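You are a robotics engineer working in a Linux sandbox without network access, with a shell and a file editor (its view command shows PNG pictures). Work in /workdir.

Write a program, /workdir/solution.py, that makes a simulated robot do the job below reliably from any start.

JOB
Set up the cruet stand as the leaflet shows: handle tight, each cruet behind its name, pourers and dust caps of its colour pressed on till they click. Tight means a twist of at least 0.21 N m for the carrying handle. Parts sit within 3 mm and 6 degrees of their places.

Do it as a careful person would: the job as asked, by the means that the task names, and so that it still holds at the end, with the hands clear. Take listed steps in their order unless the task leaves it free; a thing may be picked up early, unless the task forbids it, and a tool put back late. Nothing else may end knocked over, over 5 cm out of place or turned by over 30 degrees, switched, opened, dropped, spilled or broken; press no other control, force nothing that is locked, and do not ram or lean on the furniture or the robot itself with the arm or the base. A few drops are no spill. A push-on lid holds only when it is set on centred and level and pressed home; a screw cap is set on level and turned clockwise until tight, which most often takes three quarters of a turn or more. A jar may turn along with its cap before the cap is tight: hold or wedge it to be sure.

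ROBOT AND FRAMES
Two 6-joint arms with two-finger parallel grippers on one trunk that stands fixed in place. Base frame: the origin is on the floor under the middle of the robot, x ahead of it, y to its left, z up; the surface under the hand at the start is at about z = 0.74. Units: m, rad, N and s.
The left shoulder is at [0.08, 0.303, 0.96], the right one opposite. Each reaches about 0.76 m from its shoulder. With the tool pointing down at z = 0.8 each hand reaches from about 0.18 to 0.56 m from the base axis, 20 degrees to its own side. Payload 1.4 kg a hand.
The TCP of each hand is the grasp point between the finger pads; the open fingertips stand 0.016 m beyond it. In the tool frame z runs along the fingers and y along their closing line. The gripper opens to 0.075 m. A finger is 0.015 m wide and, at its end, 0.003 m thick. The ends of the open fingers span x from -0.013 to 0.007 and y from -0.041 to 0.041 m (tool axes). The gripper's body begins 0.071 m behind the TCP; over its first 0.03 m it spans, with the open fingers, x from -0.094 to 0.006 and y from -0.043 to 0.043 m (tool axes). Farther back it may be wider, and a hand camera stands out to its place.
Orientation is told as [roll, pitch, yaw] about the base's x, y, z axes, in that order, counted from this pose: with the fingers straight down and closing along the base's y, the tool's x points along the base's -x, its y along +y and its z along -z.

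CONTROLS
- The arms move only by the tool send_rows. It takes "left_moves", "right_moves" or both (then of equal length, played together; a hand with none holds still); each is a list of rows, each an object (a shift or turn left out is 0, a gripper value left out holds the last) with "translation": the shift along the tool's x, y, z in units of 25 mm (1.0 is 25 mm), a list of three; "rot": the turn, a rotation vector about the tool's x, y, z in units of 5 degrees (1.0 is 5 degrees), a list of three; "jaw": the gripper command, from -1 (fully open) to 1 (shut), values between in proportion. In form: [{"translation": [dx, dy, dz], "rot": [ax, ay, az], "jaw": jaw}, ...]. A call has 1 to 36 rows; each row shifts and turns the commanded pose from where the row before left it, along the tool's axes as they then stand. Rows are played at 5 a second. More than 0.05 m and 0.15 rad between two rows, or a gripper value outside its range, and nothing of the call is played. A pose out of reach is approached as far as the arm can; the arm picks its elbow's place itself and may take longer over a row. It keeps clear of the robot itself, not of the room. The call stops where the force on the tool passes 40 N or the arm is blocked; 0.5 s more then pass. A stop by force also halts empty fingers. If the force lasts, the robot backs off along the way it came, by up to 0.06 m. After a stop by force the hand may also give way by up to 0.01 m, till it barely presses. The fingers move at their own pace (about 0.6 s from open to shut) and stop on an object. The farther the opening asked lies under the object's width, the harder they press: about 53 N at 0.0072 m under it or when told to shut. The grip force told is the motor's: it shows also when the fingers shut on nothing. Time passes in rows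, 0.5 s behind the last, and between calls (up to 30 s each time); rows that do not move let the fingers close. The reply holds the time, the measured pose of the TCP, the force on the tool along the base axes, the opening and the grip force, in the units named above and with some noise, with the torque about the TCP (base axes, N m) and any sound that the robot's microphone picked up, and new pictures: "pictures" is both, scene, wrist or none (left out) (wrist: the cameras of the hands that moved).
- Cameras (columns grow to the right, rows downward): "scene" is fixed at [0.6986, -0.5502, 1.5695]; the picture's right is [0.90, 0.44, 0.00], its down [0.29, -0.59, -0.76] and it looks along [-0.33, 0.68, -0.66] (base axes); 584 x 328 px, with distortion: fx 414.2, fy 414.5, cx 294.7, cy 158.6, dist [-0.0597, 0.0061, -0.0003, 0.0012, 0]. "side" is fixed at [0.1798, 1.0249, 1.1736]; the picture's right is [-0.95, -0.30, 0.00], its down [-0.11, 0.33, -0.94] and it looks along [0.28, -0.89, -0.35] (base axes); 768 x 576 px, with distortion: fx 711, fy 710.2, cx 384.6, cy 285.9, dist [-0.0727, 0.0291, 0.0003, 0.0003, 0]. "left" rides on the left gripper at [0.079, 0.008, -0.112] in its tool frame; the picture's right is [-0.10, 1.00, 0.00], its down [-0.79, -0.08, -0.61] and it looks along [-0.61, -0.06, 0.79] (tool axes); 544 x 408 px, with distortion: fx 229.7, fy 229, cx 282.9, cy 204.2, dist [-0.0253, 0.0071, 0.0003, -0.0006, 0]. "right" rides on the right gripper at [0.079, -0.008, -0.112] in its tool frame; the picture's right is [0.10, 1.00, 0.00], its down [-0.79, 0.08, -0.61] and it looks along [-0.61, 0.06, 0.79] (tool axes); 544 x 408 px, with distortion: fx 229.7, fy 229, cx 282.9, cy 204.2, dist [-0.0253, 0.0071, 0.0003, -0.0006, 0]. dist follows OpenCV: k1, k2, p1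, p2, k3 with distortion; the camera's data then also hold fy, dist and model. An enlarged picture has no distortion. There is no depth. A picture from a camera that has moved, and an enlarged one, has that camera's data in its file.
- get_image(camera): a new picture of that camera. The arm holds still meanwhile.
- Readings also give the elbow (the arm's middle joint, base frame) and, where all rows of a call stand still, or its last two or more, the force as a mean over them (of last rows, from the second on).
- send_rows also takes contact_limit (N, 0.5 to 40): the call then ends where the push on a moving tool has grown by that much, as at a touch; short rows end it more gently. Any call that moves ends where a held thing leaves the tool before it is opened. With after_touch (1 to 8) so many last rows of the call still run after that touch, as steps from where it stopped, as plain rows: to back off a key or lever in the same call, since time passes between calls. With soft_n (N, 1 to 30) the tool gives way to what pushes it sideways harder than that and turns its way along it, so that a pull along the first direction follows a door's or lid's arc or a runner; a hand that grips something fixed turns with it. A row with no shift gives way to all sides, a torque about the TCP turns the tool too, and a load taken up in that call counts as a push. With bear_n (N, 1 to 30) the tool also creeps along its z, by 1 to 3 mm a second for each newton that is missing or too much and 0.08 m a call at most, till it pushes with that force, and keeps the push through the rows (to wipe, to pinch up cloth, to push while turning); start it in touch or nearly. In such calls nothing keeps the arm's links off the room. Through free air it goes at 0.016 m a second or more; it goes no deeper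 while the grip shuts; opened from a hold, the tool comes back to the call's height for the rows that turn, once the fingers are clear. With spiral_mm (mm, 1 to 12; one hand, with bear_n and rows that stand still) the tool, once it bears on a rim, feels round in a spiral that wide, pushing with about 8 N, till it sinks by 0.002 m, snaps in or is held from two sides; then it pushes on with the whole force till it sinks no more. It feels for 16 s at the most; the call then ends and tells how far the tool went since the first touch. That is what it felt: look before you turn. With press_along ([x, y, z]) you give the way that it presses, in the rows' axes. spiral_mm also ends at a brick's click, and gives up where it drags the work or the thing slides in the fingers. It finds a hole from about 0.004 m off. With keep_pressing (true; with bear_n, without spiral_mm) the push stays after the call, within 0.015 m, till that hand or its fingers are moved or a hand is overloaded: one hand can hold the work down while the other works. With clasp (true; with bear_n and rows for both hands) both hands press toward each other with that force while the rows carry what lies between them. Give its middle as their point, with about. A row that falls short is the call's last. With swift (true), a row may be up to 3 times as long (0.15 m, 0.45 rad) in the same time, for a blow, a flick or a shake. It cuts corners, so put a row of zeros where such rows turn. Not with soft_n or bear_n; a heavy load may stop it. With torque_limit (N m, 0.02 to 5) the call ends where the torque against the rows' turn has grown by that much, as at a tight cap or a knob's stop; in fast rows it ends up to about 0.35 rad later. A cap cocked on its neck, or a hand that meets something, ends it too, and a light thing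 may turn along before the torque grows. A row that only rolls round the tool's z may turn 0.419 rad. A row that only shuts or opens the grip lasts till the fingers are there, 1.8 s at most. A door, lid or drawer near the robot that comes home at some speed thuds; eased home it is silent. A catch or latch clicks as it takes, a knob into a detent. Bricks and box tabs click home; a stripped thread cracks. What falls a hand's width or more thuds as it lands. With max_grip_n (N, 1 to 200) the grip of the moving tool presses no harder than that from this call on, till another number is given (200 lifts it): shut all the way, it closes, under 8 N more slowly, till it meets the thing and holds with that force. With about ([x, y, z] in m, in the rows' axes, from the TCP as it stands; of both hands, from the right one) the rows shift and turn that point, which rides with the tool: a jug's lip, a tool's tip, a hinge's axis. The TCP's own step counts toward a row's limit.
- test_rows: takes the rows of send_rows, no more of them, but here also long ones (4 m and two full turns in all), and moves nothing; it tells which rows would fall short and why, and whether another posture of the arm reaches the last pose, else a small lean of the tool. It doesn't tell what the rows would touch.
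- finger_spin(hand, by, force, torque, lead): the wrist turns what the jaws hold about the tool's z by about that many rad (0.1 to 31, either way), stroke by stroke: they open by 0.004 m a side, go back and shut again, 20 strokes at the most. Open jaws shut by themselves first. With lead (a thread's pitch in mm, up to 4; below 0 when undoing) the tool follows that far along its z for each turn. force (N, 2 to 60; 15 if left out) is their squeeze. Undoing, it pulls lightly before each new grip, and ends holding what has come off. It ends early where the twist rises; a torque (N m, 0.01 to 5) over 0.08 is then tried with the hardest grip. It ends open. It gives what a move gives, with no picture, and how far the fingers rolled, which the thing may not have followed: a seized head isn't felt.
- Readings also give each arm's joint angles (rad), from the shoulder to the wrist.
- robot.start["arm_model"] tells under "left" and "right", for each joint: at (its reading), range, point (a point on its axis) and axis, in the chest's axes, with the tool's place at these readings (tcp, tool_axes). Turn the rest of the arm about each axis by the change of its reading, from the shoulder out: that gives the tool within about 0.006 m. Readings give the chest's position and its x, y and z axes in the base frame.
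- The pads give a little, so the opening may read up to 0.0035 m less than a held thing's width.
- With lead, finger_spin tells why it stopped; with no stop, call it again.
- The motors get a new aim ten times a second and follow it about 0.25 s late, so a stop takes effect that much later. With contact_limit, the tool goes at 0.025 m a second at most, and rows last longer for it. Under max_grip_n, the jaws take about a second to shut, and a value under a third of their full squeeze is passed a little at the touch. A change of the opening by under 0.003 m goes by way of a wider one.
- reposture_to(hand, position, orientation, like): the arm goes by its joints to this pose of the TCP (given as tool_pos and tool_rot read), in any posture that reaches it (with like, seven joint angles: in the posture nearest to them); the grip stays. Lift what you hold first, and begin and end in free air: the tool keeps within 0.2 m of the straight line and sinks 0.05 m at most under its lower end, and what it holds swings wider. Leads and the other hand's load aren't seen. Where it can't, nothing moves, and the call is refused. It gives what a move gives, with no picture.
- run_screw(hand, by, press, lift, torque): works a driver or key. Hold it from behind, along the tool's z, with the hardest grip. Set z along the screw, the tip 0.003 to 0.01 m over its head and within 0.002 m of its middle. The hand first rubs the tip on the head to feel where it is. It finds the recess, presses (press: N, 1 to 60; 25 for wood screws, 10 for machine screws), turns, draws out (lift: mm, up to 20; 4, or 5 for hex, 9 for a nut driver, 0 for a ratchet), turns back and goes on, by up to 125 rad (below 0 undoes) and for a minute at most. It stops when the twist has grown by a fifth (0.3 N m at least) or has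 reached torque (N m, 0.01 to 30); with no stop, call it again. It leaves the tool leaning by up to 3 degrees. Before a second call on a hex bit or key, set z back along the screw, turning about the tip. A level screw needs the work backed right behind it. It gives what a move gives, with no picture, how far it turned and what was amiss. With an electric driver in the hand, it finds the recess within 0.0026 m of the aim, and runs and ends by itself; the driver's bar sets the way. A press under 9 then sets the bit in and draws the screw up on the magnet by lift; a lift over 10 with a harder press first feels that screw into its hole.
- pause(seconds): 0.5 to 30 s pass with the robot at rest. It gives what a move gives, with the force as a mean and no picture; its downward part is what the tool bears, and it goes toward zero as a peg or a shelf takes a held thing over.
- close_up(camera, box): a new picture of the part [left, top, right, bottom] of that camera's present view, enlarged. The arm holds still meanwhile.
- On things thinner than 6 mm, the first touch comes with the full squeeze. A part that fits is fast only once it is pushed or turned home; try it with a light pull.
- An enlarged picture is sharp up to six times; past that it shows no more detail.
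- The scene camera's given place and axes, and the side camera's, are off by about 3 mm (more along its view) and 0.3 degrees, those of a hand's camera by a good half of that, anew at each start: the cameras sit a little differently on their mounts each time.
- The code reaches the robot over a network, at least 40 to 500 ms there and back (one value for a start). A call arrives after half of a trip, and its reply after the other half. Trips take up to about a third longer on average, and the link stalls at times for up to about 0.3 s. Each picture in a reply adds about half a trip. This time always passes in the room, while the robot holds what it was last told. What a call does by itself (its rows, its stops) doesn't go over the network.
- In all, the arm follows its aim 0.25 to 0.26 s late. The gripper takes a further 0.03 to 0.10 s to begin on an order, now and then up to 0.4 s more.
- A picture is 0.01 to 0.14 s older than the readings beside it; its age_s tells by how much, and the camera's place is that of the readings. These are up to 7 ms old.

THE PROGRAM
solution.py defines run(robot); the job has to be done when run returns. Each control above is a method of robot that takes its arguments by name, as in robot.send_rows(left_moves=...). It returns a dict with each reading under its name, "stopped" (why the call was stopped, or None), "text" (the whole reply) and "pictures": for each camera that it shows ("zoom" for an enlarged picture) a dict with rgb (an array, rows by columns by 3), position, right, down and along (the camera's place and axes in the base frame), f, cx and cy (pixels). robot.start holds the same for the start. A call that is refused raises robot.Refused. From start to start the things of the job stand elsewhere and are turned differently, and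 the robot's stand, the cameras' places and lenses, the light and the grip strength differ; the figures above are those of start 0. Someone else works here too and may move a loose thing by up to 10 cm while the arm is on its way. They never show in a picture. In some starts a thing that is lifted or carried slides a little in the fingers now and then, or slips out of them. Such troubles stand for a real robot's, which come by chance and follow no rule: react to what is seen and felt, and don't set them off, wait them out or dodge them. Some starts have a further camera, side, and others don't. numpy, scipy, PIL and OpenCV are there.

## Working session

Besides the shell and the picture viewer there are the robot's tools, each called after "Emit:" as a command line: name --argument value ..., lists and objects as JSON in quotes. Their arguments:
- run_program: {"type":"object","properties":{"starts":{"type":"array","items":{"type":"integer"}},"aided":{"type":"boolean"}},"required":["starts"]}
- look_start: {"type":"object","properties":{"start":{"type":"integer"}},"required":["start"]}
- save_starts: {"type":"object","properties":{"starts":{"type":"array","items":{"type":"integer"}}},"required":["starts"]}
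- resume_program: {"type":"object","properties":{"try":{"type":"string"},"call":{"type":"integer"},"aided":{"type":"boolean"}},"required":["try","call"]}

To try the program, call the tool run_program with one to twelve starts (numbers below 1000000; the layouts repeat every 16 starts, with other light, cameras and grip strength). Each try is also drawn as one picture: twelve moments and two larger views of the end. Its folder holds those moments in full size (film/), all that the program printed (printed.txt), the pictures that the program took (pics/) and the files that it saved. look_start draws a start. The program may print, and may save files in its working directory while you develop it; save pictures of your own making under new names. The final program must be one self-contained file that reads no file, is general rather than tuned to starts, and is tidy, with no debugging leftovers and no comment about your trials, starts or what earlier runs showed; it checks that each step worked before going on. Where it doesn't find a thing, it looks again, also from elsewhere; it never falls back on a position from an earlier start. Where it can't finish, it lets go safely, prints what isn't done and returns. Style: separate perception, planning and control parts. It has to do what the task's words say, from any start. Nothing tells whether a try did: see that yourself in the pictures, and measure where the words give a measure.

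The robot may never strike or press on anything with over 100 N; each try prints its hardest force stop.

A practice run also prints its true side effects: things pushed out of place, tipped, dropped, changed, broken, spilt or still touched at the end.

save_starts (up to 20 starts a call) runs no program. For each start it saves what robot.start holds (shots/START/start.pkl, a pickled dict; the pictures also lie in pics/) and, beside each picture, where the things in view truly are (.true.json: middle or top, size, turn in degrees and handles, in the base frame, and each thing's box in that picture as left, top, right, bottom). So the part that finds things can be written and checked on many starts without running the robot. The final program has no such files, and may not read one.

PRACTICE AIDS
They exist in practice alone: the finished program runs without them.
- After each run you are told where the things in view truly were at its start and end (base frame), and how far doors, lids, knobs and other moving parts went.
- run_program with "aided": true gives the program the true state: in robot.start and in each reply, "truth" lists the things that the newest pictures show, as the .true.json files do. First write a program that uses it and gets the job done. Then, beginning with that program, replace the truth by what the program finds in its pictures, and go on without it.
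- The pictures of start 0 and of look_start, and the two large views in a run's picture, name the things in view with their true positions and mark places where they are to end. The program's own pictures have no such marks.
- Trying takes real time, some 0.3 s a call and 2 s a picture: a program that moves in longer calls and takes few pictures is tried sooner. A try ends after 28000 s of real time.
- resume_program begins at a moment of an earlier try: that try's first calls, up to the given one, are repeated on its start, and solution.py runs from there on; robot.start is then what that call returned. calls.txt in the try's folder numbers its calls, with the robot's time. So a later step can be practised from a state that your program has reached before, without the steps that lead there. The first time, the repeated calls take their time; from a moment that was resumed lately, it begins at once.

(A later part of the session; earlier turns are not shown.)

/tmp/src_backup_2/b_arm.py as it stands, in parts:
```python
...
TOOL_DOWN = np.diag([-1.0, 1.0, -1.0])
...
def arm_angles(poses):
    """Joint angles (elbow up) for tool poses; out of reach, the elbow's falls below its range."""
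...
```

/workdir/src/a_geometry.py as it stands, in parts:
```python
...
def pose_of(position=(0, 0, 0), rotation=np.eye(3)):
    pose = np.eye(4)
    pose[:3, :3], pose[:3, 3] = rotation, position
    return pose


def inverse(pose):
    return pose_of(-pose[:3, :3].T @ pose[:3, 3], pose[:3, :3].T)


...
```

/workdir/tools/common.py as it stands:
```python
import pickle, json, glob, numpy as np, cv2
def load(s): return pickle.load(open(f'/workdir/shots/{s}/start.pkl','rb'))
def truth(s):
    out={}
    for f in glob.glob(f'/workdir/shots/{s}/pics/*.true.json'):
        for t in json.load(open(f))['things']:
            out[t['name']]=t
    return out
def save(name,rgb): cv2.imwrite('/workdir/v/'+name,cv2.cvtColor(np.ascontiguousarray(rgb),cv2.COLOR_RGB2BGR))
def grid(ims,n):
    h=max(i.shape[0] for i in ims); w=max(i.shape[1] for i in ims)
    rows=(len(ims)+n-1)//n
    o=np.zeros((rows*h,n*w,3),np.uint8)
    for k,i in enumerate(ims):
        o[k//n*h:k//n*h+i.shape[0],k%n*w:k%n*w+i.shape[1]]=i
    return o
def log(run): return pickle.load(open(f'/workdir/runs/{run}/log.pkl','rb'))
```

```bash
cd /workdir; sed -n '/===== red cruet/,$p' runs/013_start15/dbg.txt | cut -c1-220 | head -30; sed -n '/===== red pourer/,$p' runs/013_start5/dbg.txt | cut -c1-200 | head -120
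```

```text
[296] mount ===== red cruet
[296] pick red cruet left tilt 0.60
[300] notice_moves -> []
[302]    fit left red cruet 0.93 [0.1 2.9 0.6]
[306]    fit left red cruet 0.94 [-0.9 -0.1  0.1]
[313]    fit left red cruet 0.93 [0.9 1.2 1.2]
[313] pick -> w 0.0244
[317]    fit left red cruet 0.95 [ 0.1 -0.  -0.1] base 0.97 [ 1. -0. -0.] guard 0.86 [ 0.9 -0.  -0.1]
[318]    fit right red cruet 0.84 [ 0.7 -1.1 -1. ] base -1.00 [ 0.7 -1.5 -1.4] guard 0.71 [ 0.8 -1.4 -1.5]
[318] bring_over -> red cruet off [-1.2 -0.1 84.1] turn [ 0.4 -0.2  0. ] fast False TRUE ([1.3, 0.5, 82.8], 1, -114.0) 
[321]    fit left red cruet 0.94 [ 0.1 -0.1 -0.1] base 0.99 [ 0.3 -0.3  0.7] guard 0.80 [ 0.2 -0.2  0.8]
[322]    fit right red cruet 0.90 [ 0.1  0.1 -0.1] base -1.00 [ 0.2  0.1 -0. ] guard 0.73 [ 0.1  0.1 -0.1]
[326] enter -> red cruet off [-0.4 -0.2 60.6] turn [-0.6 -0.9  0. ] fast False TRUE ([0.3, -0.5, 59.8], 1, -114.0) 
[327] SETBACK stopped in row 16 (left hand): the force on the tool passed its limit at 40 N (the readings are from after the stop); the commanded pose is now the measured one
[327] recover False
[332] notice_moves -> []
[332] SETBACK the left hand has no free way
[332] recover False
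[337] notice_moves -> []
[337] SETBACK the left hand has no free way
[337] recover True
[338] set_down [0.51 0.31 0.74]
[338] SETBACK the left hand has no free way
[338] recover False
[343] notice_moves -> []
[343] SETBACK the left hand has no free way
[343] recover False
[348] notice_moves -> []
[348] SETBACK the left hand has no free way
[348] recover True
[304] mount ===== red pourer
[304] pick red pourer right tilt 0.15
[309] notice_moves -> ['rack', 'green cap', 'red pourer', 'red cap']
[309] SETBACK something has been moved
[309] recover False
[313] notice_moves -> ['rack', 'green cap', 'red pourer', 'red cap']
[317] choose rack ['side', 'right'] [([0.568, -0.23, 0.74], 0), ([0.568, -0.23, 0.74], 0)]
[319]    fit side rack 0.93 [-0.7 -2.9 -0. ]
[319]    fit right rack 0.99 [4.6 0.9 2.9]
[319]    fit side rack 0.93 [-0.7 -2.9 -0. ]
[319]    fit right rack 0.99 [4.6 0.9 2.9]
[319] find_again -> rack  [ 0.57 -0.23  0.74] lean 0 err [-0.1 -0.1 -0. ]
[319] choose green cap ['right', 'side'] [([0.484, -0.155, 0.74], 0), ([0.485, -0.156, 0.74], 0), ([0.487, -0.145, 0.747], 90), ([0.48, -0.162, 0.747], 90), ([0.48, -0.166, 0.747], 90), ([0.487, -0.14
[321]    fit right green cap 0.97 [-1.7 -0.7  0.3]
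[321]    fit side green cap 1.00 [-0.6 -0.4  0.1]
[321]    fit right green cap 0.97 [-2.7 -0.2  0.3]
[321]    fit side green cap 1.00 [-0.6 -0.5  0.1]
[321]    fit right green cap 0.47 [2.7 3.8 0.3]
[321]    fit side green cap 0.81 [-1.3 -0.1  0.9]
[321]    fit right green cap 0.44 [-3.3 -7.   0.3]
[321]    fit side green cap 0.78 [-1.4 -0.9  3.8]
[321]    fit right green cap 0.44 [-4.9 -3.3  0.1]
[321]    fit side green cap 0.77 [ 0.2 -0.5  3.3]
[321]    fit right green cap 0.40 [2.1 8.2 0.6]
[321]    fit side green cap 0.78 [-0.6 -0.2  0.6]
[321] find_again -> green cap  [ 0.48 -0.16  0.74] lean 0 err [-0.2 -0.2 -0. ]
[321] choose red pourer ['side', 'left'] [([0.556, -0.174, 0.768], 0)]
[323]    fit side red pourer 0.88 [2.  0.7 0.1]
[323]    fit left red pourer 0.91 [-4.8 -0.3 -3.3]
[323] find_again -> red pourer  [ 0.56 -0.17  0.77] lean 0 err [-1.3 -1.2  0.2]
[323] choose red cap ['side', 'right'] [([0.545, -0.082, 0.74], 0), ([0.555, -0.071, 0.747], 90), ([0.535, -0.093, 0.747], 90)]
[325]    fit side red cap 1.00 [0.4 2.7 0. ]
[325]    fit right red cap 1.00 [0.1 0.4 0.5]
[325]    fit side red cap 0.76 [-1.5  7.9  1.6]
[325]    fit right red cap 0.47 [ 2.4  1.6 -0. ]
[325]    fit side red cap 0.83 [6.7 6.6 2.5]
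[325]    fit right red cap 0.47 [-2.7 -6.1  2.8]
[325] find_again -> red cap  [ 0.55 -0.08  0.74] lean 0 err [-1.5 -1.3 -0. ]
[325] pick red pourer right tilt 0.15
[328] notice_moves -> []
[330]    fit right red pourer 0.09 [0. 0. 0.]
[330] SETBACK the red pourer is not where it was
[330] recover False
[337] notice_moves -> ['red pourer']
[341] choose red pourer ['right', 'side'] [([0.558, -0.173, 0.768], 0)]
[343]    fit right red pourer 0.73 [-1.4 -1.   0.1]
[343]    fit side red pourer 0.87 [1.1 0.1 0.1]
[343] find_again -> red pourer  [ 0.56 -0.17  0.77] lean 0 err [-1.5 -1.6  0.2]
[343] pick red pourer right tilt 0.15
[347] notice_moves -> ['rack', 'red pourer']
[347] SETBACK something has been moved
[347] recover True
[351] notice_moves -> ['rack', 'red pourer']
[355] choose rack ['side', 'right'] [([0.568, -0.232, 0.74], 0), ([0.568, -0.232, 0.74], 0)]
[357]    fit side rack 0.93 [-0.3 -0.3 -0. ]
[357]    fit right rack 1.00 [-0.4 -0.4 -0.1]
[357]    fit side rack 0.93 [-0.3 -0.3 -0. ]
[357]    fit right rack 1.00 [-0.4 -0.4 -0.1]
[357] find_again -> rack  [ 0.57 -0.23  0.74] lean 0 err [-0.4 -0.3  0. ]
[357] choose red pourer ['right', 'side'] [([0.557, -0.173, 0.768], 0)]
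[359]    fit right red pourer 0.82 [ 1.5 -0.   0.4]
[359]    fit side red pourer 0.88 [-1.  -0.3 -0.1]
[359] find_again -> red pourer  [ 0.56 -0.17  0.77] lean 0 err [-1.2 -1.   0.2]
[359] pick red pourer right tilt 0.15
[362] notice_moves -> []
[364]    fit right red pourer 0.19 [0. 0. 0.]
[364] SETBACK the red pourer is not where it was
[364] recover False
[371] notice_moves -> ['green cap', 'red pourer']
[375] choose green cap ['right', 'side'] [([0.483, -0.156, 0.74], 0), ([0.483, -0.156, 0.74], 0), ([0.487, -0.146, 0.747], 90), ([0.487, -0.146, 0.747], 90), ([0.479, -0.166, 0.747], 90), ([0.479, -0.
[377]    fit right green cap 0.91 [ 1.2 -0.8  0.1]
[377]    fit side green cap 1.00 [-3.4  0.4  0.1]
[377]    fit right green cap 0.91 [ 1.2 -0.8  0.1]
[377]    fit side green cap 1.00 [-3.4  0.4  0.1]
[377]    fit right green cap 0.52 [ 2.4 -0.   0.9]
[377]    fit side green cap 0.68 [-2.2  2.   2.3]
[377]    fit right green cap 0.52 [ 2.4 -0.   0.9]
[377]    fit side green cap 0.68 [-2.2  2.   2.3]
[377]    fit right green cap 0.57 [ 2.6  4.1 -0.2]
[377]    fit side green cap 0.59 [-3.2 -0.6 -2.3]
[377]    fit right green cap 0.57 [ 2.6  4.1 -0.2]
[377]    fit side green cap 0.59 [-3.2 -0.6 -2.3]
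[377] find_again -> green cap  [ 0.48 -0.16  0.74] lean 0 err [-0.4 -0.3 -0. ]
[377] choose red pourer ['right', 'side'] [([0.56, -0.173, 0.768], 0)]
[379]    fit right red pourer 0.82 [-0.4  0.9  0.1]
[379]    fit side red pourer 0.89 [-1.4 -0.6 -0.2]
[379] find_again -> red pourer  [ 0.56 -0.17  0.77] lean 0 err [-0.5 -0.4  0.1]
[379] pick red pourer right tilt 0.15
[383] notice_moves -> []
[386]    fit right red pourer 0.08 [0. 0. 0.]
[386] SETBACK the red pourer is not where it was
[386] recover False
[393] notice_moves -> ['green cap', 'red pourer']
[397] choose green cap ['side', 'right'] [([0.482, -0.154, 0.74], 0), ([0.482, -0.154, 0.74], 0), ([0.486, -0.143, 0.747], 90), ([0.49, -0.157, 0.747], 90), ([0.478, -0.165, 0.747], 90), ([0.474, -0.1
[399]    fit side green cap 1.00 [-0.3 -2.3  0. ]
[399]    fit right green cap 1.00 [0.2 1.3 0.2]
[399]    fit side green cap 1.00 [-0.3 -2.3  0. ]
[399]    fit right green cap 1.00 [0.2 1.3 0.2]
[399]    fit side green cap 0.79 [2.7 2.9 1.3]
[399]    fit right green cap 0.45 [-4.   2.5  3.4]
[399]    fit side green cap 0.47 [1. 3. 1.]
[399]    fit right green cap 0.59 [-0.2 -3.1 -0.1]
[399]    fit side green cap 0.84 [1.6 3.4 1.2]
[399]    fit right green cap 0.44 [-4.9 -6.5  3.3]
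[399]    fit side green cap 0.43 [2.8 2.6 1.1]
[399]    fit right green cap 0.45 [-2.2 -2.3  2. ]
[399] find_again -> green cap  [ 0.48 -0.16  0.74] lean 0 err [-0.2  0.1 -0. ]
[399] choose red pourer ['right', 'side'] [([0.559, -0.17, 0.768], 0)]
[401]    fit right red pourer 0.65 [ 1.8 -2.5  0.6]
[401]    fit side red pourer 0.89 [-1.3  0.6 -0.4]
[401] find_again -> red pourer  [ 0.56 -0.17  0.77] lean 0 err [-0.3 -0.1  0.1]
[401] pick red pourer right tilt 0.15
[402] SETBACK stopped in row 1 (right hand): the force on the tool passed its limit at 40 N (the readings are from after the stop); the commanded pose is now the measured one
[402] recover True
[406] notice_moves -> []
[406] pick red pourer right tilt 0.15
[410] notice_moves -> ['rack', 'green cap', 'red pourer', 'red cap']
[410] SETBACK something has been moved
[410] recover False
[414] notice_moves -> ['rack', 'green cap', 'red pourer', 'red cap']
```

```bash
cd /workdir/tools && cat lib.py; python - <<'E'
from lib import *
L=pickle.load(open('/workdir/runs/013_start5/log.pkl','rb'))
root=pose_of((0.06,-0.3,0.96))
for i in list(range(300,312))+list(range(325,336))+list(range(343,348))+list(range(380,404)):
    n,k,r=L[i]
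    if 'right_tool_pos' not in r: print(i,n,k.get('camera')); continue
    P=pose_of(r['right_tool_pos'],Rotation.from_euler('xyz',r['right_tool_rot']).as_matrix()@TOOL_DOWN)
    q=arm_angles(inverse(root)@P)
    print(i,n,list(k)[0],len(k.get('right_moves',[])),r['right_tool_pos'],np.round(q,2),r['right_joint angles'],r['right_force'],r['right_moment'])
E
```

```text
from common import *
import sys,os,time
for f in sorted(glob.glob('/workdir/src/[a-z]_*.py')): exec(compile(open(f).read(),f,'exec'))
exec(open('/workdir/src/dev.py').read())
from types import SimpleNamespace as NS
def meta(run): return pickle.load(open(f'/workdir/runs/{run}/meta.pkl','rb'))
def truths(L):
    T={}; out=[]
    for n,k,r in L:
        T=dict(T)
        for t in r.get('truth') or []: T[t['name']]=t
        out.append(T)
    return out
300 send_rows right_moves 3 [0.3964, -0.123, 0.9072] [0.4  0.29 1.79 0.81 0.42 1.11] [0.4, 0.286, 0.0, 1.794, 0.812, 1.148, -1.112] [0.9, 0.0, -0.5] [0.01, 0.02, -0.01]
301 send_rows right_moves 1 [0.3965, -0.1233, 0.9072] [0.4  0.29 1.79 0.81 0.42 1.11] [0.4, 0.286, 0.0, 1.794, 0.812, 1.152, -1.112] [0.6, 0.9, 0.6] [0.02, 0.02, -0.03]
302 send_rows right_moves 6 [0.3982, -0.1357, 0.9518] [0.37 0.25 1.66 1.   0.42 1.15] [0.368, 0.248, 0.0, 1.66, 0.998, 1.15, -1.145] [-0.1, 1.1, -2.5] [-0.02, -0.04, -0.04]
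303 close_up right
304 close_up left
305 send_rows left_moves 0 [0.3985, -0.1357, 0.9521] [0.37 0.25 1.66 1.   0.42 1.15] [0.368, 0.248, 0.0, 1.658, 0.998, 1.15, -1.145] [0.7, -0.2, -1.4] [-0.03, 0.01, -0.05]
306 send_rows right_moves 1 [0.3985, -0.1353, 0.9523] [0.37 0.25 1.66 1.   0.43 1.15] [0.368, 0.248, 0.0, 1.658, 0.998, 1.147, -1.145] [0.4, -0.1, -1.2] [0.01, -0.01, -0.05]
307 send_rows right_moves 3 [0.3999, -0.136, 1.0095] [0.36 0.25 1.42 1.23 0.43 1.15] [0.363, 0.255, 0.0, 1.424, 1.225, 1.143, -1.148] [-4.2, -0.6, -3.7] [-0.05, -0.03, 0.0]
308 send_rows right_moves 15 [0.5587, -0.1649, 0.8851] [ 0.25  1.08  0.55  1.27 -0.03 -0.27] [0.251, 1.077, 0.0, 0.56, 1.265, 1.602, 0.274] [-8.5, -1.9, -1.6] [0.05, -0.06, 0.03]
309 get_image right
310 get_image scene
311 get_image side
325 close_up right
326 send_rows right_moves 1 [0.5557, -0.1665, 0.881] [ 0.25  1.08  0.56  1.28 -0.03 -0.27] [0.25, 1.087, 0.0, 0.557, 1.278, 1.602, 0.274] [-6.7, -1.4, -1.6] [0.06, -0.06, 0.05]
327 send_rows right_moves 6 [0.5579, -0.1717, 0.8832] [0.26 1.12 0.48 1.32 0.04 0.23] [0.258, 1.119, 0.0, 0.485, 1.321, 1.529, -0.23] [0.7, 0.5, -0.1] [-0.06, -0.02, -0.06]
328 get_image right
329 send_rows right_moves 2 [0.5564, -0.1698, 0.83] [0.26 1.11 0.72 1.12 0.04 0.24] [0.264, 1.105, 0.0, 0.724, 1.117, 1.529, -0.236] [10.0, 2.2, -0.7] [0.0, 0.04, -0.04]
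330 close_up right
331 send_rows right_moves 2 [0.5621, -0.1688, 0.8403] [0.26 1.07 0.74 1.09 0.04 0.24] [0.262, 1.075, 0.0, 0.744, 1.089, 1.529, -0.237] [4.0, 0.0, 0.8] [-0.06, 0.0, 0.0]
332 send_rows right_moves 1 [0.5596, -0.1694, 0.8399] [0.26 1.07 0.74 1.1  0.04 0.24] [0.262, 1.072, 0.0, 0.747, 1.096, 1.529, -0.237] [-5.5, -0.8, -0.3] [0.02, -0.04, 0.02]
333 send_rows right_moves 6 [0.5566, -0.171, 0.89] [0.26 1.05 0.6  1.25 0.04 0.24] [0.26, 1.042, 0.0, 0.609, 1.25, 1.529, -0.241] [-4.4, -1.4, -0.6] [0.01, -0.05, 0.0]
334 get_image scene
335 get_image side
343 close_up side
344 send_rows right_moves 1 [0.5581, -0.1704, 0.8912] [0.26 1.05 0.59 1.26 0.04 0.24] [0.262, 1.047, 0.0, 0.592, 1.255, 1.529, -0.241] [-6.2, -1.6, -0.9] [0.05, -0.07, -0.05]
345 send_rows right_moves 14 [0.5373, -0.1895, 0.897] [ 0.19  0.88  0.88  1.22 -0.1  -1.  ] [0.187, 0.878, 0.0, 0.883, 1.223, 1.674, 1.0] [5.5, 1.5, 0.2] [0.02, 0.0, 0.09]
346 send_rows right_moves 8 [0.5886, -0.1602, 0.8889] [ 0.23  1.09  0.53  1.35 -0.15 -1.65] [0.225, 1.091, 0.0, 0.529, 1.353, 1.723, 1.651] [-8.3, -2.0, -3.7] [0.07, -0.44, 0.04]
347 get_image right
380 send_rows right_moves 1 [0.6007, -0.1485, 0.8872] [ 0.24  1.12  0.48  1.29 -0.15 -1.48] [0.239, 1.122, 0.0, 0.485, 1.286, 1.717, 1.477] [-28.2, -7.0, -10.6] [0.27, -1.06, 0.05]
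381 send_rows right_moves 22 [0.5314, -0.1963, 0.903] [0.2  0.87 0.88 1.19 0.17 0.44] [0.195, 0.867, 0.0, 0.878, 1.194, 1.398, -0.44] [6.4, 1.1, 0.8] [-0.03, 0.05, -0.01]
382 send_rows right_moves 14 [0.6097, -0.1635, 0.8884] [0.28 1.13 0.47 1.3  0.15 1.62] [0.276, 1.134, 0.0, 0.461, 1.306, 1.417, -1.618] [-9.8, -2.3, -3.9] [0.34, -0.96, -0.03]
383 get_image right
384 send_rows right_moves 2 [0.5628, -0.1771, 0.8598] [0.28 1.09 0.64 1.38 0.15 1.63] [0.276, 1.087, 0.0, 0.635, 1.379, 1.421, -1.632] [1.4, 0.4, -1.5] [0.05, -0.12, 0.0]
385 send_rows right_moves 1 [0.5641, -0.1766, 0.8386] [0.27 1.08 0.73 1.29 0.15 1.63] [0.276, 1.084, 0.0, 0.73, 1.286, 1.417, -1.63] [10.5, 3.1, 0.5] [-0.04, 0.03, 0.04]
386 close_up right
387 send_rows right_moves 2 [0.5595, -0.1789, 0.8397] [0.27 1.06 0.76 1.28 0.15 1.63] [0.274, 1.066, 0.0, 0.757, 1.286, 1.419, -1.63] [-2.3, -0.9, 0.0] [0.0, -0.02, 0.04]
388 send_rows right_moves 1 [0.5614, -0.1797, 0.8446] [0.27 1.06 0.74 1.3  0.15 1.63] [0.271, 1.063, 0.0, 0.744, 1.295, 1.419, -1.632] [1.6, 0.7, -0.3] [-0.02, -0.02, -0.01]
389 send_rows right_moves 6 [0.6152, -0.1669, 0.9076] [0.27 1.11 0.44 1.31 0.15 1.63] [0.267, 1.117, 0.0, 0.426, 1.319, 1.419, -1.634] [-9.7, -2.4, -3.0] [0.26, -0.95, -0.06]
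390 get_image scene
391 get_image side
392 get_image left
393 get_image right
394 get_image scene
395 get_image side
396 get_image left
397 get_image right
398 close_up side
399 close_up right
400 close_up right
401 close_up side
402 send_rows right_moves 1 [0.62, -0.1661, 0.8712] [0.27 1.17 0.46 1.25 0.15 1.63] [0.267, 1.164, 0.0, 0.473, 1.248, 1.421, -1.634] [7.5, 2.1, -0.5] [0.04, -0.04, 0.03]
403 get_image scene
```

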